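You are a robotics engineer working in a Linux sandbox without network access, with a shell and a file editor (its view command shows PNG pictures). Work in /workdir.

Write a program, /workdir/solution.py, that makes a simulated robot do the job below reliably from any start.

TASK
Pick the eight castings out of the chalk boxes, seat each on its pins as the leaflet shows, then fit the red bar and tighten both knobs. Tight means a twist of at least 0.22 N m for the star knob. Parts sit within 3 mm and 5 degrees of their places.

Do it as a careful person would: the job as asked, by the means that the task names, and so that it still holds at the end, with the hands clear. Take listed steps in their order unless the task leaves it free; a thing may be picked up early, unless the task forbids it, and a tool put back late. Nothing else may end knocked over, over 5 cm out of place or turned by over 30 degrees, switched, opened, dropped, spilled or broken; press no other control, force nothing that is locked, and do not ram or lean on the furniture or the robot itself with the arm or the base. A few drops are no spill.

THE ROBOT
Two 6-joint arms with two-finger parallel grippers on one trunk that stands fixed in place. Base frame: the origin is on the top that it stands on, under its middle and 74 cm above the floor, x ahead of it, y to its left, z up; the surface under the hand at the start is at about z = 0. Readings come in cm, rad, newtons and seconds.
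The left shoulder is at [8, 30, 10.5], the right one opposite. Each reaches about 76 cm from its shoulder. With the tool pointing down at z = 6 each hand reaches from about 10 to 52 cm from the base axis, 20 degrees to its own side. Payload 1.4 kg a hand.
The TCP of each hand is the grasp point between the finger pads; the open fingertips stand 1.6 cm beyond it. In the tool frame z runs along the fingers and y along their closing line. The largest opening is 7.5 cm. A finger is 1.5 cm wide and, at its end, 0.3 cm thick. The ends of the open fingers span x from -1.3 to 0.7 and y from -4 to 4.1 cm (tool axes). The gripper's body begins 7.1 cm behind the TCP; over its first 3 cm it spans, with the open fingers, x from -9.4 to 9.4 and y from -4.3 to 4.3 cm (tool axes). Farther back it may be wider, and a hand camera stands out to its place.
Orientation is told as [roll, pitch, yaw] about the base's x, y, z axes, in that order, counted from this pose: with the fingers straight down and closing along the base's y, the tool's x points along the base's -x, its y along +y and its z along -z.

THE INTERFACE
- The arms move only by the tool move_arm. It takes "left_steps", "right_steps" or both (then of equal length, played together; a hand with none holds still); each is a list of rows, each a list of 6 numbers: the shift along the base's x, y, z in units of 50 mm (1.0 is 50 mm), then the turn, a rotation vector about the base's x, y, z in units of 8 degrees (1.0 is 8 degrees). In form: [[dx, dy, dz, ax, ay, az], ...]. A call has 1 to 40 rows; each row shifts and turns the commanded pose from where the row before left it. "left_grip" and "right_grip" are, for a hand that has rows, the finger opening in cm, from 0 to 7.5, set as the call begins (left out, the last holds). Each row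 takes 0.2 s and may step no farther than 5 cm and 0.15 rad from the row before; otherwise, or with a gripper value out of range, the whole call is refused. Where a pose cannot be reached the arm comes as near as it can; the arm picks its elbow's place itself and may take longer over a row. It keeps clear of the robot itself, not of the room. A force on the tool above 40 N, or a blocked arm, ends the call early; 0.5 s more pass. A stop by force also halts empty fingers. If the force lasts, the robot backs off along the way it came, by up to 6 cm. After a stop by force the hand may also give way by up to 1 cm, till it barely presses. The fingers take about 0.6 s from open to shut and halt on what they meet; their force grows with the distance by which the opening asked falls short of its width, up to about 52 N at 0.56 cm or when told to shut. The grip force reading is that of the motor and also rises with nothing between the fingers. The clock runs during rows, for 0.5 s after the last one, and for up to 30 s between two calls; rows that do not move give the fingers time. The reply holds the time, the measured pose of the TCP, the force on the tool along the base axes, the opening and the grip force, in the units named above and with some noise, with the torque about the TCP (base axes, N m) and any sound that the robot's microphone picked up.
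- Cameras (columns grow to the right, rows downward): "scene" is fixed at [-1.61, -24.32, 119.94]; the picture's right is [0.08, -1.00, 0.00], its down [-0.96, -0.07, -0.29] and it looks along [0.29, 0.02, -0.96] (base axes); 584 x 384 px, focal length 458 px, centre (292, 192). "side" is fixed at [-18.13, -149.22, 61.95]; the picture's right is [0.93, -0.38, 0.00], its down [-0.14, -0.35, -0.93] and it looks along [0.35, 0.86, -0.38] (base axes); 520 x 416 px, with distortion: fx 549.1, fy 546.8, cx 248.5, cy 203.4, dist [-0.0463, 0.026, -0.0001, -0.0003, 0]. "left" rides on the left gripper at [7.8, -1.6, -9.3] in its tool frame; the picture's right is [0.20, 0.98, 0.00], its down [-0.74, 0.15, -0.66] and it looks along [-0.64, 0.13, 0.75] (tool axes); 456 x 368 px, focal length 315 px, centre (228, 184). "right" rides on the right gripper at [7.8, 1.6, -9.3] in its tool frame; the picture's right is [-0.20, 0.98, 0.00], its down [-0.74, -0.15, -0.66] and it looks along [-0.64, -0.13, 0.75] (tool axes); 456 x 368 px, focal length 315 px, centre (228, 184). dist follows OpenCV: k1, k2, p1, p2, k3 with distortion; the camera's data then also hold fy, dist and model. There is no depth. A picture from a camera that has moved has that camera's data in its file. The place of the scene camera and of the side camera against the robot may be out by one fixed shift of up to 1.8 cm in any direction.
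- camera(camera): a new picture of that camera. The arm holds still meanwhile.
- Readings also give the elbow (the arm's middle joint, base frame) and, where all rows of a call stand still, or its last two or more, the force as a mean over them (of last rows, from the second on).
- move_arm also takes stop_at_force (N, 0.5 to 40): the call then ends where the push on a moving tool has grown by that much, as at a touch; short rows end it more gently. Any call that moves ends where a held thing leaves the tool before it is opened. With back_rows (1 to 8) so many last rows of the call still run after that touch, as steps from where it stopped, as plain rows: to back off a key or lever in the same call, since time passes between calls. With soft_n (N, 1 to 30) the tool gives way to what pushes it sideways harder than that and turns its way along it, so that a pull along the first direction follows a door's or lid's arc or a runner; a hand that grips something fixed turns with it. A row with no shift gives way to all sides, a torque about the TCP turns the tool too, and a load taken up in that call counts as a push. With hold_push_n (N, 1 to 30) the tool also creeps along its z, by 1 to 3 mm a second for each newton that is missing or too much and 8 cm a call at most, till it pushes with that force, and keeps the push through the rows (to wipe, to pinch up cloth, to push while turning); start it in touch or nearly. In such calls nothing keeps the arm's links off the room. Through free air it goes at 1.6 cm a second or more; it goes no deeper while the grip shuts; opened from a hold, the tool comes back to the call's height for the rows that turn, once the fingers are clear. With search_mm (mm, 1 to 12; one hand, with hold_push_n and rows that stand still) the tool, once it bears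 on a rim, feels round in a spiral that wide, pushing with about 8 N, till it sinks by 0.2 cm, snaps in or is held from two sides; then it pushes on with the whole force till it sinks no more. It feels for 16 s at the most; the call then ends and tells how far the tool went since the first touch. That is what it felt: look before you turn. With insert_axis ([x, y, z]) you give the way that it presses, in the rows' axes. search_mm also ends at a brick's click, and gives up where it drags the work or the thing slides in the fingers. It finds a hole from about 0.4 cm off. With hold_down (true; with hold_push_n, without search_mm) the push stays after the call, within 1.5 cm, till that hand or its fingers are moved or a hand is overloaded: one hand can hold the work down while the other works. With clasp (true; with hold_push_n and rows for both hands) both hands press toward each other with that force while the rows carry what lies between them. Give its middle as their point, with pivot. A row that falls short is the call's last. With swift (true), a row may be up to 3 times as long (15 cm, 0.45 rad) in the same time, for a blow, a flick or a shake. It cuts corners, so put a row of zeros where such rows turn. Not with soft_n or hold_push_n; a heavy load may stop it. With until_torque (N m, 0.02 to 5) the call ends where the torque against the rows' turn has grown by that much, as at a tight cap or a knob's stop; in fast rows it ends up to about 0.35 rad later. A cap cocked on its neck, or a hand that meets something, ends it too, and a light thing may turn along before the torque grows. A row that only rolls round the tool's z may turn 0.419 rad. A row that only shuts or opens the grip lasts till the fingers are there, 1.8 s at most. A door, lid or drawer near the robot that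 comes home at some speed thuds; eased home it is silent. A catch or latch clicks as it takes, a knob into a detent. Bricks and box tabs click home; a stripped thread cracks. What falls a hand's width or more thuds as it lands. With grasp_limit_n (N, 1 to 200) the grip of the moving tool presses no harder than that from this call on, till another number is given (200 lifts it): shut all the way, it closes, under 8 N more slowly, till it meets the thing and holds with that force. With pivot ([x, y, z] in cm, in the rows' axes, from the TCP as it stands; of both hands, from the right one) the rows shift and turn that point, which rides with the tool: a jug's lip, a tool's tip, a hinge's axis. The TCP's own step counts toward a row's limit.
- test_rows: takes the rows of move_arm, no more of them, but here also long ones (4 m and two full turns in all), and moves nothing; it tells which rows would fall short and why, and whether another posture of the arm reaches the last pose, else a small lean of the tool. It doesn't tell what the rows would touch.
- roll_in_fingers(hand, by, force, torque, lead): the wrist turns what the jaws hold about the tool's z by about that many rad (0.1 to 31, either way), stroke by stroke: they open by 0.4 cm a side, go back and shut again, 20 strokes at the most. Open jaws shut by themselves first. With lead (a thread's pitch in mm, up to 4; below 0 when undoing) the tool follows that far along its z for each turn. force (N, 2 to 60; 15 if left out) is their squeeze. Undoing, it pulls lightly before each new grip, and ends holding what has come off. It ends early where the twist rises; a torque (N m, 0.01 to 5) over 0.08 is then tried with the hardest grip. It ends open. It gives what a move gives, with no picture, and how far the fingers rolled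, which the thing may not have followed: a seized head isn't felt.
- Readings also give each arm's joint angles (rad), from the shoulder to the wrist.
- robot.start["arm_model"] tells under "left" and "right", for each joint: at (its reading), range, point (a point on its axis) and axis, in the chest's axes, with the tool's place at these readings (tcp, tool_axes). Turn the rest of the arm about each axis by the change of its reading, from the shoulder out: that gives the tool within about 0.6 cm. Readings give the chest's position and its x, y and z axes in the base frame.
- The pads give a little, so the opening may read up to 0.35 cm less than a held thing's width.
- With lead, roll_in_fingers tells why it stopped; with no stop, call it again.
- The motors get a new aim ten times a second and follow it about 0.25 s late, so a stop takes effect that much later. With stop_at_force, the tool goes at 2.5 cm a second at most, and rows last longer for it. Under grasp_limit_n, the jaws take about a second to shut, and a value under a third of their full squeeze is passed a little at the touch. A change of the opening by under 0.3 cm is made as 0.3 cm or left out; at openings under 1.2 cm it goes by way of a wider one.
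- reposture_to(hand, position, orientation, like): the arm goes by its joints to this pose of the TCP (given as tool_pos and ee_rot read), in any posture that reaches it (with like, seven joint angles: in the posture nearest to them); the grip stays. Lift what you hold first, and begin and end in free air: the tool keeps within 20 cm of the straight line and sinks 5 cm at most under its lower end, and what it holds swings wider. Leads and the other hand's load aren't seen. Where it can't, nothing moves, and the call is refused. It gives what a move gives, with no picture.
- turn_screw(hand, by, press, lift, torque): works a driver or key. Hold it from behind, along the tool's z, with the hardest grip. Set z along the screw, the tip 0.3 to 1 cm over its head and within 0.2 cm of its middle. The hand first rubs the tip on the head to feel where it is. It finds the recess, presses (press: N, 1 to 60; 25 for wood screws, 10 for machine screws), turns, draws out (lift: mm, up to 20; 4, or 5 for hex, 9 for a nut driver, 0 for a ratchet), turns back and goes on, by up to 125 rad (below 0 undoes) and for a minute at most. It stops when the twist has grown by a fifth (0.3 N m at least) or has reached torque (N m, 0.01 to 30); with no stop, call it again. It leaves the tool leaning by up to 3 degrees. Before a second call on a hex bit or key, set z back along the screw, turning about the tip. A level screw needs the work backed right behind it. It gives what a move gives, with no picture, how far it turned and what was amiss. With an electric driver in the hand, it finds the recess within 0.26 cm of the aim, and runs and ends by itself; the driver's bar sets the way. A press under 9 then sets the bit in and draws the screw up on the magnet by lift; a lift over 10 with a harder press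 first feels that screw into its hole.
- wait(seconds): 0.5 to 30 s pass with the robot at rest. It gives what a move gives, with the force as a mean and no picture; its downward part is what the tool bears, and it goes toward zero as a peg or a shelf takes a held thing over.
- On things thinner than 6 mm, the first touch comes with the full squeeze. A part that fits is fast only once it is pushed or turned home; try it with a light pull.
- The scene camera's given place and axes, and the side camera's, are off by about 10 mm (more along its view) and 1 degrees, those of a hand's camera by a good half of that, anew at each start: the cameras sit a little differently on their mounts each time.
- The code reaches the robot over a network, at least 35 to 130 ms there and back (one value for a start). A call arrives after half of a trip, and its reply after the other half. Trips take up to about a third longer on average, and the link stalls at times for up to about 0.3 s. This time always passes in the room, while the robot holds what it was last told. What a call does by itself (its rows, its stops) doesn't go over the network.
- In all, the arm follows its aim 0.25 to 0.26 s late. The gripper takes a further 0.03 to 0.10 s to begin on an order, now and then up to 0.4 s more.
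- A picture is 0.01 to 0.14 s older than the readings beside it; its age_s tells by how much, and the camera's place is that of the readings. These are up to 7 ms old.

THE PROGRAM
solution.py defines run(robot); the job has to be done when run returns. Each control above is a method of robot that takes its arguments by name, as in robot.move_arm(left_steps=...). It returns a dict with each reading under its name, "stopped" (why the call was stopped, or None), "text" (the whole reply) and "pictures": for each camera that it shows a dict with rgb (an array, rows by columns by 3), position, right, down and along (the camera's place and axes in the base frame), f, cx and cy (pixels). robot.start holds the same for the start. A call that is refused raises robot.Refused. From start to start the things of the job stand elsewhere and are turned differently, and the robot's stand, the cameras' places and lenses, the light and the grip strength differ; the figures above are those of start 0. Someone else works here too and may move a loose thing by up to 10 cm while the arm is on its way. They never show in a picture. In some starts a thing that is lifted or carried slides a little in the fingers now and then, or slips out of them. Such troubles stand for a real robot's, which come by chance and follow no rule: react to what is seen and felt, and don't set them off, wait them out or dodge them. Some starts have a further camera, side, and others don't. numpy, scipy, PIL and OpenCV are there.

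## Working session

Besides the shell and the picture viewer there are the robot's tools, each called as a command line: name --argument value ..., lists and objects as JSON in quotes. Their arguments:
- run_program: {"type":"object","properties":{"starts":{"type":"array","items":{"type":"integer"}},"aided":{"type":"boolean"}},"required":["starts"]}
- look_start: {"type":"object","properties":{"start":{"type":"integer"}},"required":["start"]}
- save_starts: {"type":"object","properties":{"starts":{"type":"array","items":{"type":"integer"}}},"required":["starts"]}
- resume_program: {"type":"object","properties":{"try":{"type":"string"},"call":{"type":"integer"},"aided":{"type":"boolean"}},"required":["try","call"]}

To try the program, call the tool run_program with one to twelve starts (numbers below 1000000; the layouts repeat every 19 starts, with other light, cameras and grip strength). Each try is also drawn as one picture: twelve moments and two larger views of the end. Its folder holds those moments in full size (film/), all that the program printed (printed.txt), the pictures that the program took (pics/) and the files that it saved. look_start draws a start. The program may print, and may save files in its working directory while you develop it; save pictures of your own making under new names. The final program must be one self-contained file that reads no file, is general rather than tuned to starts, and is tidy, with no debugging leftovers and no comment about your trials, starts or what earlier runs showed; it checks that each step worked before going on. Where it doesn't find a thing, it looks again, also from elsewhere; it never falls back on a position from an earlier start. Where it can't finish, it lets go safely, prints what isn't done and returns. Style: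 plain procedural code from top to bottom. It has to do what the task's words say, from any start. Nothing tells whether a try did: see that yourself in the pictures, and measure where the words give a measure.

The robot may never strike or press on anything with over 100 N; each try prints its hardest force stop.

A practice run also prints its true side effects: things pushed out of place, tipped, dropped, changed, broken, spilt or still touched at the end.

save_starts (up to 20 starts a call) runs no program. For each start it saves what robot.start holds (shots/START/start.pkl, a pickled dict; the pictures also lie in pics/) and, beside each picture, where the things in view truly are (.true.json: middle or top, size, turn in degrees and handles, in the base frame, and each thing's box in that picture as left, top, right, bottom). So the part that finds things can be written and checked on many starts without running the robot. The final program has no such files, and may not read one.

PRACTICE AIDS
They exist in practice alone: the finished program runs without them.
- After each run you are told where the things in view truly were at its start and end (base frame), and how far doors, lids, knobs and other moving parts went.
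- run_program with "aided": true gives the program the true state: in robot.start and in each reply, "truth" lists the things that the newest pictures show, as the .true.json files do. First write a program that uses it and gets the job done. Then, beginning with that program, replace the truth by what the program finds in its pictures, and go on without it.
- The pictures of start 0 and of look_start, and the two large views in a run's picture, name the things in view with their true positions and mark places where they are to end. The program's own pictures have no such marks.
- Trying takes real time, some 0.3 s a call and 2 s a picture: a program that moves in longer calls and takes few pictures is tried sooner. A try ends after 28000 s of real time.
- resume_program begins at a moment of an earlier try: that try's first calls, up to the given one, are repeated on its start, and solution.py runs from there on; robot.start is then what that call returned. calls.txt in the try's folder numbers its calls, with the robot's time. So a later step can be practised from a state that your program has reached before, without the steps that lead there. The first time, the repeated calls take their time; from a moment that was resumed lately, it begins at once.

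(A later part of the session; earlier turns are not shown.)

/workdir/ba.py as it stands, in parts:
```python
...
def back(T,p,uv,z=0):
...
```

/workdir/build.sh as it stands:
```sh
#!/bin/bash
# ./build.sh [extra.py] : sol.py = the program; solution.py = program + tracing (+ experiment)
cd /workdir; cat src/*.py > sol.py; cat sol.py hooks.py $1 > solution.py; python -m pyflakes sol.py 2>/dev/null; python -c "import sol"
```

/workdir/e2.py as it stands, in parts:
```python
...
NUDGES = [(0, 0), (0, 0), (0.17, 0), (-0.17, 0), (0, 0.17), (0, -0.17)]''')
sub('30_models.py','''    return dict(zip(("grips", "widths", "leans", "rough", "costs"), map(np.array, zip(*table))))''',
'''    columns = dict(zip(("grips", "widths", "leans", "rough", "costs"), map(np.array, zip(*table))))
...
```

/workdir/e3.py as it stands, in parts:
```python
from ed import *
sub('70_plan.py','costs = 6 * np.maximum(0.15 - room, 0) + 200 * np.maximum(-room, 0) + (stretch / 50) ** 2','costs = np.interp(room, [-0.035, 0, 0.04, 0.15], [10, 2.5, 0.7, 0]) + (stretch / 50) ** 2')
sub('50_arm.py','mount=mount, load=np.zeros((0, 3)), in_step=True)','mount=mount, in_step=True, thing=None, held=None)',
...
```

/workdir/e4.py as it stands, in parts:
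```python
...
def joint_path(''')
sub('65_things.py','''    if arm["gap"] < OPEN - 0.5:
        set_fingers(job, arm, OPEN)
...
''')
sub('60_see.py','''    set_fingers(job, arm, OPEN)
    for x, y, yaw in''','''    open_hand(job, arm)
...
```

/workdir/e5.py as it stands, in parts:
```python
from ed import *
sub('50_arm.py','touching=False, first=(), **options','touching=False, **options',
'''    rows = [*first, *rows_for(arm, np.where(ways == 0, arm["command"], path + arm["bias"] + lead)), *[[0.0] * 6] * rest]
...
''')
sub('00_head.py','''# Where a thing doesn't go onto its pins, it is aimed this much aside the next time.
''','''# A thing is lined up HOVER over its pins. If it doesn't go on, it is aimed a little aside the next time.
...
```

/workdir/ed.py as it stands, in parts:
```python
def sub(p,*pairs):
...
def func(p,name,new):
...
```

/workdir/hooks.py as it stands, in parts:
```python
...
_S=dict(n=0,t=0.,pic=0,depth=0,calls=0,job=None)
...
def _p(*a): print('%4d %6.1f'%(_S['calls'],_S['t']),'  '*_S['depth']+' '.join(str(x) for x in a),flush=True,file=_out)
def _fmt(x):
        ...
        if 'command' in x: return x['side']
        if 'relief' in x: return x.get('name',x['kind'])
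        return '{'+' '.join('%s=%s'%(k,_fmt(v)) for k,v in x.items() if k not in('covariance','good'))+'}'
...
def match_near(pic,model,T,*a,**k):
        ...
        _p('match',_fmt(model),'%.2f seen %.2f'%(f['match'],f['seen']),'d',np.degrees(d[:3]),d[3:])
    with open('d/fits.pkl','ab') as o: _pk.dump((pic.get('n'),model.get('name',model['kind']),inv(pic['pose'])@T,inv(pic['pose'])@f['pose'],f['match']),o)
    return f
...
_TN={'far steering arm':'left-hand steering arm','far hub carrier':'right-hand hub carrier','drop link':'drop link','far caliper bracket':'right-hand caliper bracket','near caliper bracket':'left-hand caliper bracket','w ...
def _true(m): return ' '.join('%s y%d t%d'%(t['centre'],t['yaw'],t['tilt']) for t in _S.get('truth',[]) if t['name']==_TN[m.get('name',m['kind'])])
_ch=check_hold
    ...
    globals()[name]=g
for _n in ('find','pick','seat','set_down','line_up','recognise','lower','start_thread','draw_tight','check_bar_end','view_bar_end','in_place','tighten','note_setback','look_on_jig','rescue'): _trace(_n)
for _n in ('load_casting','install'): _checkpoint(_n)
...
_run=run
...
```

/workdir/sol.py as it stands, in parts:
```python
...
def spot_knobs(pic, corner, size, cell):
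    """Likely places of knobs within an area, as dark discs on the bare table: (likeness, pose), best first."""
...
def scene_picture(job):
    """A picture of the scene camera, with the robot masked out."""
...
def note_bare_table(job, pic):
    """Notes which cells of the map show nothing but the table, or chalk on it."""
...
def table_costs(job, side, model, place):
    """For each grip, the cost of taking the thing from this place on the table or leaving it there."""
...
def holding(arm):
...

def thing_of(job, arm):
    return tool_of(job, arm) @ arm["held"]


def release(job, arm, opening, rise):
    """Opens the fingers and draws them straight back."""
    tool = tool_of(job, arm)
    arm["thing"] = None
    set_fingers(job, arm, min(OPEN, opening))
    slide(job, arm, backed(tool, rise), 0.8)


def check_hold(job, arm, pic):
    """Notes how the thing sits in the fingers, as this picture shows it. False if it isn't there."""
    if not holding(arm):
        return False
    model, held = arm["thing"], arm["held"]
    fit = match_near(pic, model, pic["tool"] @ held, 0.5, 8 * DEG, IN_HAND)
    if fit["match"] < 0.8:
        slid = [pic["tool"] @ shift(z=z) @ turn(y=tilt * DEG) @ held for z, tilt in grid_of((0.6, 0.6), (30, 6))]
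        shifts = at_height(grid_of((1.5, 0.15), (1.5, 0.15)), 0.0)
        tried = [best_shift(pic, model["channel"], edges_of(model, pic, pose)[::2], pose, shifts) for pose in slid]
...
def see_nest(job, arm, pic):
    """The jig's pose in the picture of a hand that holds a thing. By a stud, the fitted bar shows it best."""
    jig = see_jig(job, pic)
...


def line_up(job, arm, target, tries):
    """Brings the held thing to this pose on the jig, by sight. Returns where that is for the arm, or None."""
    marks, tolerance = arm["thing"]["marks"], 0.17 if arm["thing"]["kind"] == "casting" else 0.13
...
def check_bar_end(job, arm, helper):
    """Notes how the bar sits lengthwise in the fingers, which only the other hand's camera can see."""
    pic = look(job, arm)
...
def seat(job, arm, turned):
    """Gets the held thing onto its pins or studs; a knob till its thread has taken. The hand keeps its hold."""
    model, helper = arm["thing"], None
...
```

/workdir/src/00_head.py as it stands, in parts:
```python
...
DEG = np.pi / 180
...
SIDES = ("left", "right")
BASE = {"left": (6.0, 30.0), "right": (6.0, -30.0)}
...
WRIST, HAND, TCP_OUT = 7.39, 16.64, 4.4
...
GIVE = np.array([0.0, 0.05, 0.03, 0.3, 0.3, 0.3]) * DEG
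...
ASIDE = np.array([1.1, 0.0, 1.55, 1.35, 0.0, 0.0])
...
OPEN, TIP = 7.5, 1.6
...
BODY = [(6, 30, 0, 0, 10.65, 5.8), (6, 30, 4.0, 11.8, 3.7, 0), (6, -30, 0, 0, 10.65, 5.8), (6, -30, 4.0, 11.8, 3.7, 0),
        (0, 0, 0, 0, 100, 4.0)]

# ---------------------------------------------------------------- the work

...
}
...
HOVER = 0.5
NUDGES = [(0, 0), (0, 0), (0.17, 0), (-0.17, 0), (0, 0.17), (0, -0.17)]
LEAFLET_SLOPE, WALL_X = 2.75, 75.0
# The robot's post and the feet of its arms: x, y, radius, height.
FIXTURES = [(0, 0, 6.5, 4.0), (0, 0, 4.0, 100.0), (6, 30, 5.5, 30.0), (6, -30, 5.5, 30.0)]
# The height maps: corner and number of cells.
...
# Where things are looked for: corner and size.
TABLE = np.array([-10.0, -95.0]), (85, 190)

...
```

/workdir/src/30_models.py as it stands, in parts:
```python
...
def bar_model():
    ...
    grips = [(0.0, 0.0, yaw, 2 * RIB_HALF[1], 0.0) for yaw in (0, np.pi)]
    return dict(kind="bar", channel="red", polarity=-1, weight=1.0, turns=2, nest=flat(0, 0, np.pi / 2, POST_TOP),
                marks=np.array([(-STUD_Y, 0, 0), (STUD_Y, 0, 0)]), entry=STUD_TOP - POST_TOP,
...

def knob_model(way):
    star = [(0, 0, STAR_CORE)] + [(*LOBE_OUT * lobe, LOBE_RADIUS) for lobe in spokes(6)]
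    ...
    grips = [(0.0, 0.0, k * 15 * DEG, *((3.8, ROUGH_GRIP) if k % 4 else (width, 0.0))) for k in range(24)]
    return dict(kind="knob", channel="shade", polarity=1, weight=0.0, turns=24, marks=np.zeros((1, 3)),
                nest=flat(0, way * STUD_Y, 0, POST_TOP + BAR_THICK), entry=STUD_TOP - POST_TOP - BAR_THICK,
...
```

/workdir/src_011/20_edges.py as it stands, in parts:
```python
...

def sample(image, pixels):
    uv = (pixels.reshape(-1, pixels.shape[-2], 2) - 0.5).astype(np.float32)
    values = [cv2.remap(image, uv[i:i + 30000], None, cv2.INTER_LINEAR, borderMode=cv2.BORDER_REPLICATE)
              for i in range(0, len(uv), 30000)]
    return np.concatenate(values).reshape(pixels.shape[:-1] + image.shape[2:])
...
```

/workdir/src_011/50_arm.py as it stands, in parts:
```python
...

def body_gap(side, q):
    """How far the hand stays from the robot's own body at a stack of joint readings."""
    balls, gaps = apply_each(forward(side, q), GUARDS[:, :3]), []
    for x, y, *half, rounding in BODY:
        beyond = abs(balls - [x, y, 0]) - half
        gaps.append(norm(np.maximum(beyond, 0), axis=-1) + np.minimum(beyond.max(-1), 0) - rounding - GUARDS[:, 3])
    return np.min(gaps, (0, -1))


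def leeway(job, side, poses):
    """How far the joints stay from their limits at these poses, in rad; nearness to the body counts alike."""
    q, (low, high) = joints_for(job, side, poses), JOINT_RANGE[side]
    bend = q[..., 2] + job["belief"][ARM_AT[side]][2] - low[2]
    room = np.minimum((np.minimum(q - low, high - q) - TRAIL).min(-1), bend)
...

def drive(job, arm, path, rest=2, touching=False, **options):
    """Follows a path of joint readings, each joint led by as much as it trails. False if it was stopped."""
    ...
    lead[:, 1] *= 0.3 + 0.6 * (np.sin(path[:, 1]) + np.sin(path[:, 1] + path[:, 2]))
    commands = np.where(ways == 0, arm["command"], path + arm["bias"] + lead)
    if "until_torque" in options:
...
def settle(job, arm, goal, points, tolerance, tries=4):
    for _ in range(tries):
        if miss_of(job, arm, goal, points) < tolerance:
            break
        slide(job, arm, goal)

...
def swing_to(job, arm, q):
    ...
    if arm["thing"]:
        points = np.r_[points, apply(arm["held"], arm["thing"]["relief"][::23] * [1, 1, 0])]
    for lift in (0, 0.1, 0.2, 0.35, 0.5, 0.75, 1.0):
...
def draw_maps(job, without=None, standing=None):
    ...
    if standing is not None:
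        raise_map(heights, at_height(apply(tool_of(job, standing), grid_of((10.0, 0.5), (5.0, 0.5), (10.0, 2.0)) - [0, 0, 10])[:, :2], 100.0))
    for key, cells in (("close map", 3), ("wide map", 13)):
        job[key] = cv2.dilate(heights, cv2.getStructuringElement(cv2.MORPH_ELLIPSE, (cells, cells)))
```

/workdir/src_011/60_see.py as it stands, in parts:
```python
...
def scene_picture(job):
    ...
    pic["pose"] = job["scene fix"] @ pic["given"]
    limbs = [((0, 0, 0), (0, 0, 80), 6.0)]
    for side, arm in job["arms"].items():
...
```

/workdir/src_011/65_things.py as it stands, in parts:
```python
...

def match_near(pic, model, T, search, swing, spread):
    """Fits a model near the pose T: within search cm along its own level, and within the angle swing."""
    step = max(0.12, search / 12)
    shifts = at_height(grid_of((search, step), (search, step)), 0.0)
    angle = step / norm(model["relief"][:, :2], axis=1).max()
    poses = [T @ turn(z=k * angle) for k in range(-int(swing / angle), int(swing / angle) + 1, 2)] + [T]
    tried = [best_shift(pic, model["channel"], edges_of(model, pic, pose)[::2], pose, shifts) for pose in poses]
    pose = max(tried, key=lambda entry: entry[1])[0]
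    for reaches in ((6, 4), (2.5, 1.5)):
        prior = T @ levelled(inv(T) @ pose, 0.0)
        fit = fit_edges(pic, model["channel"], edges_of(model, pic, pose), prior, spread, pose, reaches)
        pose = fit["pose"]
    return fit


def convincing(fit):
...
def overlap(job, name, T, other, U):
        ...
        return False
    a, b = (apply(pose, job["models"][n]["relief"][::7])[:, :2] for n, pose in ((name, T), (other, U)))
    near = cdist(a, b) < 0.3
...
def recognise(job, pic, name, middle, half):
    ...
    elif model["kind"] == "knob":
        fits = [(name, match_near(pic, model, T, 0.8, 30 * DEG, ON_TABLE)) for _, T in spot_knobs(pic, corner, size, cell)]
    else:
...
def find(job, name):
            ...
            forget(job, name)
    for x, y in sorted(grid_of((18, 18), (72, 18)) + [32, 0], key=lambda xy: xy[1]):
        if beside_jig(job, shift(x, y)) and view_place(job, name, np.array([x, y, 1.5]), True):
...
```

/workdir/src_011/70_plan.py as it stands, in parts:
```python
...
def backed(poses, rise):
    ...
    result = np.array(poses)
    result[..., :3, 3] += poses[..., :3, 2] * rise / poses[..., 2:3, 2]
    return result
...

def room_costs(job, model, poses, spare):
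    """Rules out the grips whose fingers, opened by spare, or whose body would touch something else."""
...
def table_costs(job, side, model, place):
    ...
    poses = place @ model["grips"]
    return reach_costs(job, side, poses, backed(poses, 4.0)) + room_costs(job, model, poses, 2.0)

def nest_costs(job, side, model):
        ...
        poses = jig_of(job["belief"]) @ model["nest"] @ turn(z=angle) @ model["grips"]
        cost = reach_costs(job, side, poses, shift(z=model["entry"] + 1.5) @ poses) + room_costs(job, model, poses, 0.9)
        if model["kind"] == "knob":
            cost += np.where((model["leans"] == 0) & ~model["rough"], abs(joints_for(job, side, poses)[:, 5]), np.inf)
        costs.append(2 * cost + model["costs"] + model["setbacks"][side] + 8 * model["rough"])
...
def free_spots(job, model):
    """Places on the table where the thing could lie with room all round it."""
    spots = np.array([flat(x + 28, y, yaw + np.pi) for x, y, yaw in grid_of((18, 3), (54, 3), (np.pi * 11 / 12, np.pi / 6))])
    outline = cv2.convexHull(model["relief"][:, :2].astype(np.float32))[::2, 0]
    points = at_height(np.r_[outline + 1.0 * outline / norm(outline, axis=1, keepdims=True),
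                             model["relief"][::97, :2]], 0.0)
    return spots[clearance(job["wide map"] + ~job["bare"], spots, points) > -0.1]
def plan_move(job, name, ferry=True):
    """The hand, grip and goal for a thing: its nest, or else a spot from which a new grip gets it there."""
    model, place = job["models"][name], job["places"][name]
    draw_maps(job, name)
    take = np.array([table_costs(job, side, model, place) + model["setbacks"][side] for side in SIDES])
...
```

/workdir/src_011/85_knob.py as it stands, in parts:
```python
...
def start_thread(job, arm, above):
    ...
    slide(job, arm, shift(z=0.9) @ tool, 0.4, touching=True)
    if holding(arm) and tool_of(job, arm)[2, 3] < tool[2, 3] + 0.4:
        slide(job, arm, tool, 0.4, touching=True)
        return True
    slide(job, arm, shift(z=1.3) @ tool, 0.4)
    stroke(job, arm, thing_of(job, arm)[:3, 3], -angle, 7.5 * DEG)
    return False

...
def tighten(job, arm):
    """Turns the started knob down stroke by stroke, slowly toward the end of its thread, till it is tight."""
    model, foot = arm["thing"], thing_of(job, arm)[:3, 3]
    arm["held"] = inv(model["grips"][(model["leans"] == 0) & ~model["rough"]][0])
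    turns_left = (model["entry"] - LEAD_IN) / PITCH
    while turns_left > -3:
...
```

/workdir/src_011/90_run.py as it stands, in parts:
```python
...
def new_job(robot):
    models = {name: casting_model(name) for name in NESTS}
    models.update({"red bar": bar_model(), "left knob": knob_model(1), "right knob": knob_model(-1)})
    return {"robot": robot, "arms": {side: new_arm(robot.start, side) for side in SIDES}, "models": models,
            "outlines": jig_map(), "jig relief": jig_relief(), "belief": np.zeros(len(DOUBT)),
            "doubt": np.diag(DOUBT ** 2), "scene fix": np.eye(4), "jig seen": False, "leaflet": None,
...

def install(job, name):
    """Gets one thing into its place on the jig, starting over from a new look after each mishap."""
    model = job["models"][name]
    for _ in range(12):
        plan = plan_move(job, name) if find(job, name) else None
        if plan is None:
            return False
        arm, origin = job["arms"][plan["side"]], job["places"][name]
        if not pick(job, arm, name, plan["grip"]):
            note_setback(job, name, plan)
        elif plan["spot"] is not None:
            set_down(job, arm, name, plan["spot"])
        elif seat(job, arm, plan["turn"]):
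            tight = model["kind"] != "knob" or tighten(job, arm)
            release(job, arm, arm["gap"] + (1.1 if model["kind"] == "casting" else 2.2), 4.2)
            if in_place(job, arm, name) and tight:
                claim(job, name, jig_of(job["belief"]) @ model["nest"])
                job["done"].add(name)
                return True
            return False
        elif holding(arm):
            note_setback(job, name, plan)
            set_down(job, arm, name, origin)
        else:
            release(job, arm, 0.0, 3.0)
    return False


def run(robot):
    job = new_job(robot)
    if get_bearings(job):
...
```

```bash
cd /workdir; python - <<'E'
from ed import *
sub('00_head.py',
'''        (0, 0, 0, 0, 100, 4.0)]
''','''        (0, 0, 0, 0, 100, 4.0)]
POST_ROOM = 7.5
''',
'TABLE = np.array([-10.0, -95.0]), (85, 190)','TABLE = np.array([-10.0, -90.0]), (85, 180)')
sub('30_models.py',
'return dict(kind="bar", channel="red"','return dict(name="red bar", kind="bar", channel="red"',
'def knob_model(way):','def knob_model(name, way):',
'''return dict(kind="knob", channel="shade", polarity=1, weight=0.0, turns=24, marks=np.zeros((1, 3)),''',
'''return dict(name=name, kind="knob", channel="shade", polarity=1, weight=0.0, turns=24, marks=np.zeros((1, 3)),''')

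func('50_arm.py','body_gap','''
def body_gap(side, q):
    """How far the hand and the forearm stay from the robot's own body at a stack of joint readings."""
    tool = forward(side, q)
    out = np.stack([np.cos(q[..., 0]), np.sin(q[..., 0])], -1)
    wrist = (tool @ [-TCP_OUT, 0, -HAND, 1])[..., :2] - BASE[side]
    nearest = BASE[side] + out * np.clip(-out @ BASE[side], 0, norm(wrist, axis=-1))[..., None]
    balls, gaps = apply_each(tool, GUARDS[:, :3]), []
    for x, y, *half, rounding in BODY:
        beyond = abs(balls - [x, y, 0]) - half
        gaps.append(norm(np.maximum(beyond, 0), axis=-1) + np.minimum(beyond.max(-1), 0) - rounding - GUARDS[:, 3])
    return np.minimum(np.min(gaps, (0, -1)), norm(nearest, axis=-1) - POST_ROOM)
''')
func('50_arm.py','send','''
def thing_of(job, arm):
    return tool_of(job, arm) @ arm["held"]


def send(job, arm, rows, **options):
    """One call of move_arm. False if it ended early, which leaves the arm's command about where the arm is.

    A thing that has slipped out of the fingers is taken to lie below them.
    """
    reply = job["robot"].move_arm(**{arm["side"] + "_steps": rows}, **options)
    for side, each in job["arms"].items():
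        each["q"] = inverse(side, read_pose(reply, side))
        each["gap"], each["twist"] = reply[side + "_finger_gap"], reply[side + "_torque"][2]
    if arm["thing"] and arm["gap"] < 0.5:
        job["places"][arm["thing"]["name"]], arm["thing"] = levelled(thing_of(job, arm), 0.0), None
    if reply["stopped"] or "out of reach" in reply["text"]:
        arm["command"], arm["in_step"] = arm["q"].copy(), False
        return False
    return True
''')
sub('50_arm.py',
'''def drive(job, arm, path''','''def sag(arm, path):
    """How far the joints give under the held thing's weight, along a path of joint readings."""
    if not arm["thing"]:
        return 0.0
    heights = forward(arm["side"], path[:, None] + 1e-3 * np.eye(7, 6))[..., 2, :] @ arm["held"][:, 3]
    return arm["thing"]["weight"] * GIVE * (heights[:, :6] - heights[:, 6:]) / 1e-3


def drive(job, arm, path''',
'path + arm["bias"] + lead)','path + arm["bias"] + lead + sag(arm, path))',
'''        if miss_of(job, arm, goal, points) < tolerance:
            break
        slide(job, arm, goal)''','''        if miss_of(job, arm, goal, points) < tolerance or not slide(job, arm, goal):
            break''',
'''apply(arm["held"], arm["thing"]["relief"][::23] * [1, 1, 0])''','''apply(arm["held"], arm["thing"]["relief"][::41])''',
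'''        raise_map(heights, at_height(apply(tool_of(job, standing), grid_of((10.0, 0.5), (5.0, 0.5), (10.0, 2.0)) - [0, 0, 10])[:, :2], 100.0))
''','''        hand = apply(tool_of(job, standing), grid_of((10.0, 0.5), (5.0, 0.5), (10.0, 2.0)) - [0, 0, 10])
        raise_map(heights, at_height(hand[:, :2], 100.0))
''')
sub('60_see.py','limbs = [((0, 0, 0), (0, 0, 80), 6.0)]','limbs = [((0, 0, 0), (0, 0, 4), 6.0)]')
func('65_things.py','match_near','''
def match_near(pic, model, T, search, swing, spread):
    """Fits a model near the pose T: within search cm along its own level, and within the angle swing."""
    step = max(0.12, search / 12)
    shifts = grid_of((search, step), (search, step), (0.7 * (search > 1), 0.7))
    angle = step / norm(model["hull"][:, :2], axis=1).max()
    poses = [T @ turn(z=k * angle) for k in range(-int(swing / angle), int(swing / angle) + 1, 2)] + [T]
    tried = [best_shift(pic, model["channel"], edges_of(model, pic, pose)[::2], pose, shifts) for pose in poses]
    pose = max(tried, key=lambda entry: entry[1])[0]
    for reaches in ((6, 4), (2.5, 1.5)):
        prior = T @ levelled(inv(T) @ pose, 0.0)
        fit = fit_edges(pic, model["channel"], edges_of(model, pic, pose), prior, spread, pose, reaches)
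        pose = fit["pose"]
    return fit
''')
sub('65_things.py','["relief"][::7])[:, :2] for n, pose','["relief"][::19])[:, :2] for n, pose',
'''        fits = [(name, match_near(pic, model, T, 0.8, 30 * DEG, ON_TABLE)) for _, T in spot_knobs(pic, corner, size, cell)]''',
'''        spots = spot_knobs(pic, corner, size, cell)
        fits = [(name, match_near(pic, model, T, 0.8, 30 * DEG, ON_TABLE)) for _, T in spots]''',
'sorted(grid_of((18, 18), (72, 18)) + [32, 0]','sorted(grid_of((27, 18), (72, 18)) + [29, 0]')
func('70_plan.py','room_costs','''
def room_costs(job, poses, gaps):
    """Rules out the poses at which the hand, opened this wide, would touch something; a close pass is dear."""
    costs, gaps = np.zeros(len(poses)), np.ceil(4 * gaps) / 4
    for gap in np.unique(gaps):
        points, which = hand_points(gap), gaps == gap
        on_body = points[:, 2] <= -4.5
        close = clearance(job["close map"], poses[which], points[~on_body])
        close = np.minimum(close, clearance(job["close map"], poses[which], points[on_body]) - 0.7)
        wide = clearance(job["wide map"], poses[which], points[on_body])
        costs[which] = np.where(close > 0.1, np.interp(wide, [0, 0.5, 2], [8, 1.5, 0]), np.inf)
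    return costs
''')
sub('70_plan.py','room_costs(job, model, poses, 2.0)','room_costs(job, poses, model["widths"] + 2.0)',
'''        cost = reach_costs(job, side, poses, shift(z=model["entry"] + 1.5) @ poses) + room_costs(job, model, poses, 0.9)
''','''        cost = reach_costs(job, side, poses, shift(z=model["entry"] + 1.5) @ poses)
        cost += room_costs(job, poses, model["widths"] + 0.9)
''',
'model, place = job["models"][name], job["places"][name]\n    draw_maps(job, name)',
'model, place = job["models"][name], levelled(job["places"][name], 0.0)\n    draw_maps(job, name)',
'rise / poses[..., 2:3, 2]','rise / np.minimum(poses[..., 2:3, 2], -0.6)',
'''    spots = np.array([flat(x + 28, y, yaw + np.pi) for x, y, yaw in grid_of((18, 3), (54, 3), (np.pi * 11 / 12, np.pi / 6))])
''','''    spots = np.array([flat(x + 28, y, yaw * DEG) for x, y, yaw in grid_of((18, 3), (54, 3), (165, 30))])
''','model["relief"][::97, :2]','model["relief"][::251, :2]')
sub('20_edges.py','''def sample(image, pixels):
''','''def sample(image, pixels):
    if not pixels.size:
        return np.zeros(pixels.shape[:-1], np.float32)
''')
E
cat > src/80_handle.py <<'E'

# ---------------------------------------------------------------- taking, carrying and setting down

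def pick(job, arm, name, grip):
    """Takes a thing that has just been seen on the table, aiming by sight on the way down."""
    model = job["models"][name]
    on_thing, width = model["grips"][grip], model["widths"][grip]
    tips = np.array([(0, way * width / 2, TIP) for way in (-1, 1)])
    over = model["hull"][:, 2].max() + 0.5 - apply(on_thing, tips)[:, 2].min()
    draw_maps(job)
    if not travel(job, arm, backed(job["places"][name] @ on_thing, over + 2.0)):
        return False
    open_hand(job, arm)
    for rise, search, tolerance in ((over, 1.5, 0.25), (0.0, 0.6, 0.18)):
        pic = look(job, arm)
        fit = match_near(pic, model, job["places"][name], search, 6 * DEG, ON_TABLE)
        if not convincing(fit):
            slide(job, arm, backed(pic["tool"], 2.0), 2.0)
            return False
        note_sighting(job, pic, name, fit)
        if not rise:
            set_fingers(job, arm, min(OPEN, width + 2.0))
        goal = backed(job["places"][name] @ on_thing, rise)
        slide(job, arm, goal, 0.8)
        settle(job, arm, goal, tips, tolerance, 2)
    if miss_of(job, arm, goal, tips) > 0.7:
        slide(job, arm, backed(tool_of(job, arm), over + 1.0), 0.8)
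        return False
    return take(job, arm, name, on_thing, width, 4.0)


def take(job, arm, name, on_thing, width, rise):
    """Shuts the fingers on a thing and lifts it. The arm notes its pose in the tool's frame."""
    tool = tool_of(job, arm)
    set_fingers(job, arm, 0.0)
    if abs(arm["gap"] - width) > 0.8:
        let_go(job, arm, width + 2.0)
        return False
    held = inv(tool) @ job["places"][name]
    arm["thing"], arm["held"] = job["models"][name], shift(y=inv(on_thing)[1, 3] - held[1, 3]) @ held
    forget(job, name)
    draw_maps(job)
    slide(job, arm, shift(z=rise) @ tool if norm(held[2, :2]) > 0.75 else backed(tool, rise), 1.0)
    return arm["thing"] is not None


def let_go(job, arm, opening):
    """Opens the fingers and draws them straight back. A thing that they held is taken to stay where it is."""
    tool = tool_of(job, arm)
    if arm["thing"]:
        job["places"][arm["thing"]["name"]], arm["thing"] = thing_of(job, arm), None
    set_fingers(job, arm, min(OPEN, opening))
    slide(job, arm, backed(tool, 4.2), 0.8)


def check_hold(job, arm, pic):
    """Notes how the thing sits in the fingers, as this picture shows it. False if it isn't seen there."""
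    model, held = arm["thing"], arm["held"]
    fit = match_near(pic, model, pic["tool"] @ held, 0.5, 8 * DEG, IN_HAND)
    if fit["match"] < 0.8:
        tilts = (9, 3) if model["kind"] == "bar" else (30, 6)
        slid = [pic["tool"] @ shift(z=z) @ turn(y=tilt * DEG) @ held for z, tilt in grid_of((0.6, 0.6), tilts)]
        shifts = at_height(grid_of((1.5, 0.15), (1.5, 0.15)), 0.0)
        tried = [best_shift(pic, model["channel"], edges_of(model, pic, pose)[::2], pose, shifts) for pose in slid]
        other = match_near(pic, model, max(tried, key=lambda entry: entry[1])[0], 0.25, 4 * DEG, IN_HAND)
        fit = other if other["match"] > max(fit["match"] + 0.1, 0.75) else fit
    if fit["match"] < 0.6:
        return False
    seen = inv(pic["tool"]) @ fit["pose"]
    arm["held"] = seen @ shift((inv(seen) @ held)[0, 3]) if model["kind"] == "bar" else seen
    return True


def touch_down(job, arm, pose):
    """Lowers the held thing till, turned as in this pose, it meets the table."""
    for rise in (1.4, 0.0):
        if arm["thing"]:
            slide(job, arm, backed(shift(z=0.1) @ pose @ inv(arm["held"]), rise), 0.5, touching=not rise)


def set_down(job, arm, spot):
    """Lays the held thing flat on the table."""
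    spot = levelled(spot, 0.0)
    if any(arm["thing"] and travel(job, arm, backed(spot @ inv(arm["held"]), 3.5)) for _ in range(3)):
        check_hold(job, arm, look(job, arm))
        touch_down(job, arm, spot)
    let_go(job, arm, arm["gap"] + 2.0)


# ---------------------------------------------------------------- fitting things to the jig

def see_nest(job, arm, pic):
    """The jig's pose in the picture of a hand that holds a thing. By a stud, the fitted bar shows it best."""
    jig = see_jig(job, pic)
    if arm["thing"]["kind"] == "knob":
        bar, pic = job["models"]["red bar"], dict(pic, hidden=pic["hidden"].copy())
        hide(pic, pic["tool"] @ arm["held"], grid_of((2.2, 4.4), (2.2, 4.4), (1.5, 3.0)) + [0, 0, 1.5])
        fit = match_near(pic, bar, jig @ bar["nest"], 0.4, 0, np.array([0.01, 0.01, 0.01, 0.3, 0.3, 0.15]))
        if fit["match"] > 0.7 and fit["good"].sum() > 30:
            jig = learn(job, aim_camera(job, pic), lambda belief: jig_of(belief) @ bar["nest"], fit) @ inv(bar["nest"])
    return jig


def line_up(job, arm, target, tries):
    """Brings the held thing to this pose on the jig, by sight. Returns where that is for the arm, or None."""
    for attempt in range(tries + 1):
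        pic = look(job, arm)
        if not arm["thing"] or not check_hold(job, arm, pic):
            return None
        marks, tolerance = arm["thing"]["marks"], 0.17 if arm["thing"]["kind"] == "casting" else 0.13
        goal = see_nest(job, arm, pic) @ target
        misses = apply(thing_of(job, arm), marks) - apply(goal, marks)
        aside = norm(misses[:, :2], axis=1).max()
        if attempt == tries or (aside < tolerance and abs(misses[:, 2]).max() < 0.3):
            return goal if aside < 0.6 else None
        if slide(job, arm, goal @ inv(arm["held"]), 0.6):
            settle(job, arm, goal @ inv(arm["held"]), apply(arm["held"], marks), tolerance, 2)


def view_bar_end(job, arm):
    """Brings the free hand to where it looks across the held bar's nearer end. Returns that hand, or None."""
    helper, jig = job["arms"][SIDES[arm["side"] == "left"]], jig_of(job["belief"])
    target = apply(jig, (0, np.sign(BASE[helper["side"]][1]) * BAR_HALF[0], STUD_TOP))
    draw_maps(job, standing=arm)
    cost, pose = view_from(job, helper["side"], target, yaw_of(jig), (22, 26, 30, 36, 42), 25.0)
    open_hand(job, helper)
    arrived = np.isfinite(cost) and swing_to(job, helper, joints_for(job, helper["side"], pose))
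    draw_maps(job)
    return helper if arrived else None


def check_bar_end(job, arm, helper):
    """Notes how the bar sits lengthwise in the fingers, which only the other hand's camera can see."""
    pic = look(job, arm)
    check_hold(job, arm, pic)
    expected = inv(see_jig(job, pic)) @ thing_of(job, arm)
    pic = look(job, helper)
    jig = see_jig(job, pic)
    rows, columns = np.indices(pic["hidden"].shape)
    along = on_plane(pic, inv(jig) @ pic["pose"], np.dstack([columns, rows]), expected[2, 3])[0][..., 1]
    pic["hidden"] = np.maximum(pic["hidden"], along * np.sign(BASE[helper["side"]][1]) < 7).astype(np.float32)
    fit = match_near(pic, arm["thing"], jig @ expected, 1.5, 0, np.array([0.02, 0.01, 0.02, 0.6, 0.3, 0.15]))
    if fit["match"] > 0.6:
        arm["held"] = arm["held"] @ shift((inv(jig @ expected) @ fit["pose"])[0, 3])


def lower(job, arm, above, depth):
    """Lowers the held thing from this pose in stages, feeling round where it comes to rest. True if it went down."""
    spiral = [shift(*0.45 * np.sin(a / 4) * np.array([np.cos(a), np.sin(a)])) for a in np.linspace(0, 4 * np.pi, 33)]
    for share in (0.4, 0.7, 1.0):
        goal = shift(z=-share * depth) @ above @ inv(arm["held"])
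        slide(job, arm, goal, 0.35, touching=True)
        if arm["thing"] and tool_of(job, arm)[2, 3] > goal[2, 3] + 0.5:
            drive(job, arm, joints_for(job, arm["side"], spiral @ goal), touching=True)
        if not arm["thing"] or tool_of(job, arm)[2, 3] > goal[2, 3] + 0.5:
            return False
    return True


def seat(job, arm, turned):
    """Gets the held thing onto its pins or studs; a knob till its thread has taken. The hand keeps its hold."""
    model, helper = arm["thing"], None
    nest, hover = model["nest"] @ turn(z=turned), model["entry"] + HOVER
    if not travel(job, arm, jig_of(job["belief"]) @ shift(z=hover + 1.0 + model["weight"]) @ nest @ inv(arm["held"])):
        return False
    if model["kind"] == "bar" and line_up(job, arm, shift(z=hover + 0.3) @ nest, 2) is not None:
        helper = view_bar_end(job, arm)
    for nudge in NUDGES:
        if helper and arm["thing"]:
            check_bar_end(job, arm, helper)
        above = line_up(job, arm, shift(*nudge, hover) @ nest, 4)
        if above is None:
            return False
        if start_thread(job, arm, above) if model["kind"] == "knob" else lower(job, arm, above, hover):
            return True
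        if arm["thing"]:
            slide(job, arm, above @ inv(arm["held"]), 0.6)
    return False


def in_place(job, arm, name):
    """Whether a thing lies in its nest, as the hand's camera sees it from where it is or from farther off."""
    model = job["models"][name]
    for distance in (None, 22, 30):
        nest = jig_of(job["belief"]) @ model["nest"]
        if distance:
            draw_maps(job)
            cost, pose = view_from(job, arm["side"], nest[:3, 3], 0.0, distance + np.arange(0, 12, 3), 1.0)
            if not np.isfinite(cost) or not travel(job, arm, pose):
                continue
        open_hand(job, arm)
        pic = look(job, arm)
        nest = see_jig(job, pic) @ model["nest"]
        fit = match_near(pic, model, nest, 0.25, np.pi / 6 * (model["kind"] == "knob"), ON_TABLE)
        misses = apply(inv(nest) @ fit["pose"], model["marks"]) - model["marks"]
        if convincing(fit) and (abs(misses) < IN_NEST[model["kind"]]).all():
            return True
    return False

E
python - <<'E'
from ed import *
sub('00_head.py','''NUDGES = [(0, 0), (0, 0), (0.17, 0), (-0.17, 0), (0, 0.17), (0, -0.17)]
''','''NUDGES = [(0, 0), (0, 0), (0.17, 0), (-0.17, 0), (0, 0.17), (0, -0.17)]
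# How far from its nest a thing may seem to lie, along its own axes, when it is on its pins.
IN_NEST = {"casting": (0.35, 0.35, 0.35), "bar": (0.8, 0.35, 0.5), "knob": (0.5, 0.5, 0.5)}
''')
sub('85_knob.py','if holding(arm) and tool_of','if arm["thing"] and tool_of',
'''    slide(job, arm, shift(z=1.3) @ tool, 0.4)
    stroke(job, arm, thing_of(job, arm)[:3, 3], -angle, 7.5 * DEG)
    return False''','''    if arm["thing"] and slide(job, arm, shift(z=1.3) @ tool, 0.4):
        stroke(job, arm, thing_of(job, arm)[:3, 3], -angle, 7.5 * DEG)
    return False''',
'''    model, foot = arm["thing"], thing_of(job, arm)[:3, 3]
    arm["held"] = inv(''','''    model, foot = arm["thing"], thing_of(job, arm)[:3, 3]
    job["places"][model["name"]], arm["thing"] = thing_of(job, arm), None
    arm["held"] = inv(''')
func('90_run.py','install','''
def install(job, name):
    """Gets one thing into its place on the jig, starting over from a new look after each mishap."""
    model = job["models"][name]
    for _ in range(12):
        plan = plan_move(job, name) if find(job, name) else None
        if plan is None:
            return
        arm, origin, on_stud, tight = job["arms"][plan["side"]], job["places"][name], False, False
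        if not pick(job, arm, name, plan["grip"]):
            note_setback(job, name, plan)
        elif plan["spot"] is not None:
            set_down(job, arm, plan["spot"])
        elif seat(job, arm, plan["turn"]):
            on_stud = model["kind"] == "knob"
            tight = on_stud and tighten(job, arm)
            let_go(job, arm, arm["gap"] + (1.1 if model["kind"] == "casting" else 2.2))
        elif arm["thing"]:
            note_setback(job, name, plan)
            set_down(job, arm, origin)
        if arm["gap"] < 0.5:
            let_go(job, arm, OPEN)
        nest = jig_of(job["belief"]) @ model["nest"]
        at_nest = norm((job["places"][name] - nest)[:2, 3]) < 1.5
        if at_nest and (tight or model["kind"] != "knob") and in_place(job, arm, name):
            claim(job, name, nest)
            job["done"].add(name)
        if name in job["done"] or on_stud:
            return
''')
func('90_run.py','run','''
def load_jig(job):
    """The leaflet's steps in their order. A casting that fails is tried again after the others."""
    for step in (list(NESTS), ["red bar"], ["left knob", "right knob"]):
        for name in step + [name for name in step if name in NESTS]:
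            if name not in job["done"]:
                install(job, name)
        if not job["done"].issuperset(step):
            return


def clear_away(job):
    """Lays down whatever a hand still holds, and parks the arms."""
    draw_maps(job)
    for arm in job["arms"].values():
        if arm["thing"]:
            spots = free_spots(job, arm["thing"])
            spots = spots[leeway(job, arm["side"], spots @ inv(arm["held"])) > 0]
            here = thing_of(job, arm)
            set_down(job, arm, min(spots, key=lambda spot: norm(spot - here), default=here))
        park(job, arm, ASIDE)


def run(robot):
    job = new_job(robot)
    try:
        if get_bearings(job):
            load_jig(job)
    except (robot.Refused, cv2.error, ValueError) as error:
        print("Stopped:", error)
    clear_away(job)
    left = [name for name in job["models"] if name not in job["done"]]
    print("Not done: " + ", ".join(left) if left else "Done: castings seated, bar fitted, both knobs tight.")
''')
sub('90_run.py','''    models = {name: casting_model(name) for name in NESTS}
    models.update({"red bar": bar_model(), "left knob": knob_model(1), "right knob": knob_model(-1)})
    return {"robot": robot, "arms": {side: new_arm(robot.start, side) for side in SIDES}, "models": models,
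''','''    models = [*map(casting_model, NESTS), bar_model(), knob_model("left knob", 1), knob_model("right knob", -1)]
    return {"robot": robot, "arms": {side: new_arm(robot.start, side) for side in SIDES},
            "models": {model["name"]: model for model in models},
''')
E
sed -i "s/knob_model(1)/knob_model('left knob',1)/; s/knob_model(-1)/knob_model('right knob',-1)/" dv.py; ./build.sh; python lint.py; cat t_plan.py; grep -n "in_place" -A3 runs/011_start2[028]/log.txt runs/011_start30/log.txt runs/011_start19/log.txt| grep match | grep -E "bar|knob" | cut -c1-170
```

```text
unused local stops in prism
unused local ring in casting_model
unused local width in knob_model
unused local tool in finger_mask
unused local gap in finger_mask
unused local way in finger_mask
unused local z in finger_mask
unused local view in spot_castings
unused local visible in spot_castings
unused local loose in spot_castings
unused local spot in spot_castings
unused local cells in spot_castings
unused local step in spot_castings
unused local gap in hand_points
unused local target in view_poses
unused local leans in view_poses
unused local distances in view_poses
unused local shifts in match_near
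unused local kind in loose_names
unused local left in survey
unused local job in check_hold
unused local shifts in check_hold
unused globals ['run', 'tilt_of']
long lines [393] lines 1758
import sol
from sol import *
import pickle,time,truth,sys
from t_app import TN
from vis import save,grid
np.set_printoptions(precision=2,suppress=True,linewidth=170)
sol.note_bare_table=lambda *a:None; sol.scene_picture=lambda job:None
M={n:casting_model(n) for n in NESTS}; M['red bar']=bar_model(); M['left knob']=knob_model(1); M['right knob']=knob_model(-1)
JY={0:(32,-25),1:(31,-26),2:(31,-25),3:(32,9),4:(32,-5),5:(27,20),6:(27,-9),7:(32,5),8:(31,-15),9:(32,25),10:(32.3,-25),11:(27,14),12:(32,25),13:(32,19),14:(32,-25),15:(32,-5),16:(27,21),17:(27,29),18:(32,-16)}
RELIEF=jig_relief()
def setup(s):
    T=truth.things(s); job=dict(models=M,belief=np.zeros(29),places={},leaflet=None); job['jig seen']=True; job['jig relief']=RELIEF
    p=prepared(pickle.load(open(f'shots/{s}/start.pkl','rb'))['pictures']['scene'])
    job['belief'][:4]=*JY[s],0,1.2
    job['leaflet']=np.array([[JY[s][0]+24,JY[s][1]-21],[JY[s][0]+24,JY[s][1]+21]],float)
    l=spot_leaflet(p,jig_of(job['belief']))
    if l is not None and norm(l[0]-l[1])>36: job['leaflet']=l
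    job['bare']=np.zeros(MAP[1],bool); job['bare'][140:380,200:640]=True
    for n in NESTS:
        x=[t for t in T if t['name']==TN[n]]
        if not x: continue
        b=M[n]['bosses']; mid=((b[:,:2]+b[:,2:3]).max(0)+(b[:,:2]-b[:,2:3]).min(0))/2
        job['places'][n]=flat(*x[0]['centre'][:2],(x[0]['yaw']+90)*DEG)@shift(*-mid)
    x=[t for t in T if 'bar' in t['name']][0]; job['places']['red bar']=flat(*x['centre'][:2],x['yaw']*DEG)
    for n,x in zip(('right knob','left knob'),sorted([t for t in T if 'knob' in t['name']],key=lambda t:t['centre'][1])): job['places'][n]=flat(*x['centre'][:2],x['yaw']*DEG)
    return job
for s in ([int(a) for a in sys.argv[1:]] or range(19)) if __name__=='__main__' else []:
    job=setup(s); out=[]; t=time.time()
    for n in M:
        if n not in job['places']: out.append('?'); continue
        o=''
        for k in range(4):
            p=plan_move(job,n)
            if p is None: o+='FAIL(%s %s)'%(n,job['places'][n][:2,3]); break
            g=p['grip']; o+=p['side'][0].upper()+'%d/%.1f'%(M[n]['leans'][g]/DEG,abs(M[n]['costs'][g]-(abs(M[n]['leans'][g]-6*DEG)/.35)**2))
            room=[leeway(job,p['side'],(U@M[n]['grips'][g])[None])[0] for U in (job['places'][n],p['spot'] if p['spot'] is not None else jig_of(job['belief'])@M[n]['nest']@turn(z=p['turn']))]
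            if min(room)<0.01: o+='!%.3f,%.3f'%tuple(room)
            if p['spot'] is None: break
            job['places'][n]=p['spot']; o+='>'
        out.append(o); job['places'][n]=jig_of(job['belief'])@M[n]['nest']
    print(s,round(time.time()-t),' '.join(out),flush=True)
runs/011_start20/log.txt-1087- 549 1199.6   match knob 1.00 seen 1.00 d [-0.01  0.01 -0.36] [-0.06  0.3   0.36]
runs/011_start22/log.txt-949- 453  970.1   match knob 0.97 seen 1.00 d [ 0.14 -0.    8.79] [-0.06 -0.18  0.18]
```

```bash
cd /workdir; cat > src/75_fallen.py <<'E'

# ---------------------------------------------------------------- things that have fallen

def look_round(job, target):
    """Pictures of a place from several sides, by the hand that sees it best."""
    draw_maps(job)
    plans = []
    for side in SIDES:
        toward = np.arctan2(target[1] - BASE[side][1], target[0] - BASE[side][0])
        views = [view_from(job, side, target, toward + yaw * DEG, (24, 27, 30, 34, 38), 20.0)
                 for yaw in (-90, -30, 30, 90)]
        plans.append((sum(min(cost, 100) for cost, _ in views), side, views))
    _, side, views = min(plans, key=lambda plan: plan[0])
    arm = job["arms"][side]
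    open_hand(job, arm)
    return [look(job, arm) for cost, pose in views if np.isfinite(cost) and travel(job, arm, pose)]
E
cat > x3.py <<'E'
def experiment(robot):
    start=int(_os.getcwd().split('start')[-1])
    if start<31: return _run(robot)
    rng=np.random.default_rng(start); job=new_job(robot); get_bearings(job); cases=[]
    names=list(NESTS); rng.shuffle(names)
    for name in names[:2]: install(job,name)
    order=names[2:]+['left knob','right knob','red bar']; on_jig={order[1]:-10,order[3]:10,order[6+start%2]:0}
    if start%2: on_jig['red bar']=0
    for name in order:
        m=job['models'][name]
        if not find(job,name): continue
        draw_maps(job,name); place=levelled(job['places'][name],0.)
        c=np.array([table_costs(job,s,m,place)+m['costs'] for s in SIDES]); i,g=np.unravel_index(c.argmin(),c.shape)
        arm=job['arms'][SIDES[i]]
        if not np.isfinite(c.min()) or not pick(job,arm,name,g): continue
        note_bare_table(job,scene_picture(job)); spots=free_spots(job,m); goal=None
        for k in range(3000):
            if name in on_jig: T=jig_of(job['belief'])@flat(rng.uniform(-9,9),on_jig[name]+rng.uniform(-4,4),rng.uniform(-3.2,3.2)); tilt=rng.uniform(0,30)*(name!='red bar'); h=rng.uniform(5.5,7)
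            elif len(spots): T=spots[rng.integers(len(spots))]; tilt=rng.uniform(65,110 if k<1500 else 90)*(name!='red bar') if k<2500 else 0; h=rng.uniform(2,4)
            else: break
            a=np.pi/2*(rng.random()<.3)+np.pi*rng.integers(2)+rng.normal()*.2
            T=T@turn(np.cos(a)*tilt*DEG,np.sin(a)*tilt*DEG); T=shift(z=h-apply(T,m['hull'])[:,2].min())@T
            G=(T@inv(arm['held']))[None]
            if leeway(job,arm['side'],G)[0]>.03 and clearance(job['wide map'],G,hand_points(OPEN))[0]>1.5 and G[0,2,2]<-.05: goal=G[0]; break
        if goal is None: set_down(job,arm,place); continue
        travel(job,arm,shift(z=2)@goal); slide(job,arm,goal)
        at=thing_of(job,arm); arm['thing']=None; set_fingers(job,arm,OPEN); slide(job,arm,shift(z=1)@backed(goal,4.2),.8)
        job['places'][name]=levelled(at,0.); job['sure'].add(name)
        pics=look_round(job,np.r_[at[:2,3],2.5]); tr=[]
        _p('CASE',name,_fmt(at),[p['n'] for p in pics],_true(m))
        cases.append(dict(name=name,at=at,pics=[p['n'] for p in pics],truth=_S.get('truth'),places=dict(job['places']),done=set(job['done']),belief=job['belief'].copy(),leaflet=job['leaflet'],bare=job['bare'].copy()))
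        _pk.dump(cases,open('d/cases.pkl','wb'))
        job['places'][name]=levelled(at,3.5 if name in on_jig else 2.); job['done'].add(name)
E
sed -i "s/knob_model(1)/knob_model('left knob',1)/; s/knob_model(-1)/knob_model('right knob',-1)/" t_plan.py
sed -i "s/'look_on_jig','rescue'/'take','let_go','look_round','set_upright','locate'/" hooks.py
python - <<'E'
s=open('/workdir/hooks.py').read()
s=s.replace("m.get('name',m['kind'])])","m['name']])").replace("model.get('name',model['kind']),inv","model['name'],inv").replace("if 'relief' in x: return x.get('name',x['kind'])","if 'relief' in x: return x['name']")
open('/workdir/hooks.py','w').write(s)
E
./build.sh x3.py; time python t_plan.py; python - <<'E'
from t7 import *
job=getjob('runs/011_start28/d/job_516.pkl'); print({k:v[:2,3] for k,v in job['places'].items() if 'knob' in k})
import sol; sol.note_bare_table=lambda *a:None; sol.scene_picture=lambda job:None
for n in ('left knob','right knob'):
    if n in job['places'] and n not in job['done']: print(n,plan_move(job,n))
E
```

```text
0 7 R16/0.6 R8/0.0>R8/0.0 L8/0.0>R8/0.0 R8/0.0 R0/0.0 R8/0.0 L0/0.2>R0/0.2 R38/1.0 R8/0.0 L16/0.0>R0/0.0 R44/2.0>R0/0.0
1 5 R8/0.2 R0/0.0 L8/0.0>R8/0.0 R8/0.0 R16/0.0 R16/3.0>R0/0.0 L16/0.2>R-8/0.2 R-8/0.4 R8/0.0 L8/0.0>R0/0.0 R32/0.0>R0/0.0
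2 5 R0/0.2 R8/0.0!-0.012,0.205>R8/0.0 L8/0.0>R8/0.0 R8/0.0 R8/0.0 R8/0.0>R0/0.0 R0/0.6 R8/0.0 R8/0.0 L44/2.0>R0/0.0 R24/0.0>R0/0.0
3 5 R24/2.0>L24/0.2 L0/0.0 L8/0.0>L8/0.0 R8/0.0 L8/0.0>L8/0.0 R-8/0.0 L8/0.2>L8/0.2 R8/0.0 L8/0.0 L0/0.0 R8/0.0>R0/0.0
4 2 R16/0.2 R24/0.0 L8/0.0>R8/0.0 R8/0.0>R8/0.0 L0/0.0 R8/0.0 L8/0.6 R-16/1.0 R24/0.0 L0/0.0 R0/0.0
5 4 L0/0.2 L8/0.0 L8/0.0 L8/0.0 L8/0.0>L-16/0.0 R32/0.0>L-16/0.0 L8/0.2>L0/0.2 R8/0.0 L8/0.0 L-24/0.0>L0/0.0 R0/0.0
6 3 R8/0.2>R8/0.2 L0/1.0 L8/2.0>R16/0.0 R8/0.0 L8/0.0 R-8/0.0 L-8/0.6>R16/0.2 R-16/1.0!0.004,0.313 R16/0.0 L0/0.0 R0/0.0
7 2 R0/0.2>L16/0.6 L16/0.0 L8/0.0 R8/3.0>R8/0.0 L8/0.0 R-16/0.0>R8/0.0 L8/0.2 R16/0.0 L24/0.0 L0/0.0 R0/0.0
8 3 R8/0.2 L24/0.0 L8/0.0>R8/0.0 R8/0.0>R8/0.0 L24/0.0 R32/3.0>R8/0.0 L8/0.2>R8/0.2 R0/0.0 R-8/0.0 L0/0.0 R0/0.0
9 4 L24/0.6 L8/0.0 L32/0.0 L16/0.0 L8/0.0>L8/0.0 L16/0.0>L0/0.0 L0/0.6 R-16/0.4 L8/0.0 L44/2.0>L0/0.0 L0/0.0
10 4 R24/0.2>R8/0.2 R0/0.0 L8/0.0>R8/0.0 R-8/0.0 R8/0.0 R8/0.0>R8/0.0 L8/0.2>R0/0.2 R8/0.0 R8/0.0 R24/0.0>R0/0.0 R0/0.0
11 4 R8/0.2>L8/0.2 L8/0.0 L8/0.0>L8/0.0 R8/3.0!-0.011,0.219>R8/0.0 L8/0.0>L-8/0.0 R8/0.0>L8/0.0 L16/0.2 R8/0.0 L8/0.0 L0/0.0 R24/0.0>R0/0.0
12 3 R8/0.2>L8/0.2 L0/0.0 L8/0.0 L8/0.0 L8/0.0>L8/0.0 L-16/0.0 L0/0.2 R-8/0.0 L8/0.0 L32/0.0>L0/0.0 L0/0.0
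13 3 R8/0.2>L8/0.2 L0/0.4 L8/0.0>L8/0.0 R24/0.0 L16/0.0 R16/0.0>L0/0.0 L0/0.6 R8/0.0 L8/0.0 L0/0.0 R0/0.0
14 3 R16/0.2>R8/0.2 R8/2.5>R8/0.0 L8/0.0>R8/0.0 R16/3.5!0.009,0.164>R8/0.0 L24/0.0 R-16/0.0 R-8/0.2 R8/0.0 R8/0.0 R0/0.0 R0/0.0
15 4 R16/0.2 L16/0.0 L24/0.0 R-8/0.0>R8/0.0 L8/0.0 R8/0.0 L8/0.2>L8/0.2 R-8/0.0>R8/0.0 R16/0.0 L0/0.0 R44/2.0>R0/0.0
16 4 R8/0.2>L8/0.2 L0/0.0 L16/0.0>L8/0.0 R-24/0.0>L0/0.0 L8/0.0>L-16/0.0 R-8/0.0>L-16/0.0 L8/0.6 L16/0.0 L8/0.0 L0/0.0 R0/0.0
17 3 L32/0.6 L-8/1.0 L8/0.0 L8/0.0 L16/3.5>L0/0.0 L-16/0.0 L-24/0.2 L8/0.0 L8/0.0 L0/0.0 R32/0.0>L0/0.0
18 3 R8/0.2 R0/0.4 L8/0.0>R8/0.0 R8/0.0 L-8/0.0 R8/0.0 L8/0.2>R8/0.2 R16/1.0 R16/0.0 L0/0.0 R24/0.0>R0/0.0
{'right knob': array([ 16.6, -47.4]), 'left knob': array([19.2, 94.2])}
left knob None
right knob {'side': 'right', 'grip': np.int64(4), 'spot': array([[ 0.26, -0.97,  0.  , 13.  ],
       [ 0.97,  0.26,  0.  , -9.  ],
       [ 0.  ,  0.  ,  1.  ,  0.  ],
       [ 0.  ,  0.  ,  0.  ,  1.  ]]), 'turn': 0.0}
real	1m12.469s
user	1m31.305s
sys	0m0.362s
```

```bash
cd /workdir; grep -E "plan left knob|leaflet" runs/011_start28/log.txt | tail -4 | cut -c1-300; python - <<'E'
from t7 import *
job=getjob('runs/011_start28/d/job_516.pkl'); job['places']['left knob']=flat(60.9,50.9,0.3); print(job['leaflet'])
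import sol; sol.note_bare_table=lambda *a:None; sol.scene_picture=lambda job:None
p=plan_move(job,'left knob'); print(p, job['models']['left knob']['leans'][p['grip']]/DEG)
E
```

```text
 516  852.0   plan left knob <19.20 94.20 0.00 yaw 0.0 tilt 0.0> None 
 525  878.7   survey {'right knob': '<16.60 -47.40 0.00 yaw 0.0 tilt 0.0>', 'left knob': '<59.80 51.80 0.00 yaw 0.0 tilt 0.0>'} leaflet [[55.99  2.76] [54.49 45.26]]
 525  878.7   plan left knob <59.80 51.80 0.00 yaw 0.0 tilt 0.0> None 
 527  887.4 plan left knob <60.62 50.86 -0.00 yaw 2.0 tilt 0.0> None 
[[55.99  2.76]
 [54.49 45.26]]
Traceback (most recent call last):
  File "<stdin>", line 4, in <module>
TypeError: 'NoneType' object is not subscriptable
```

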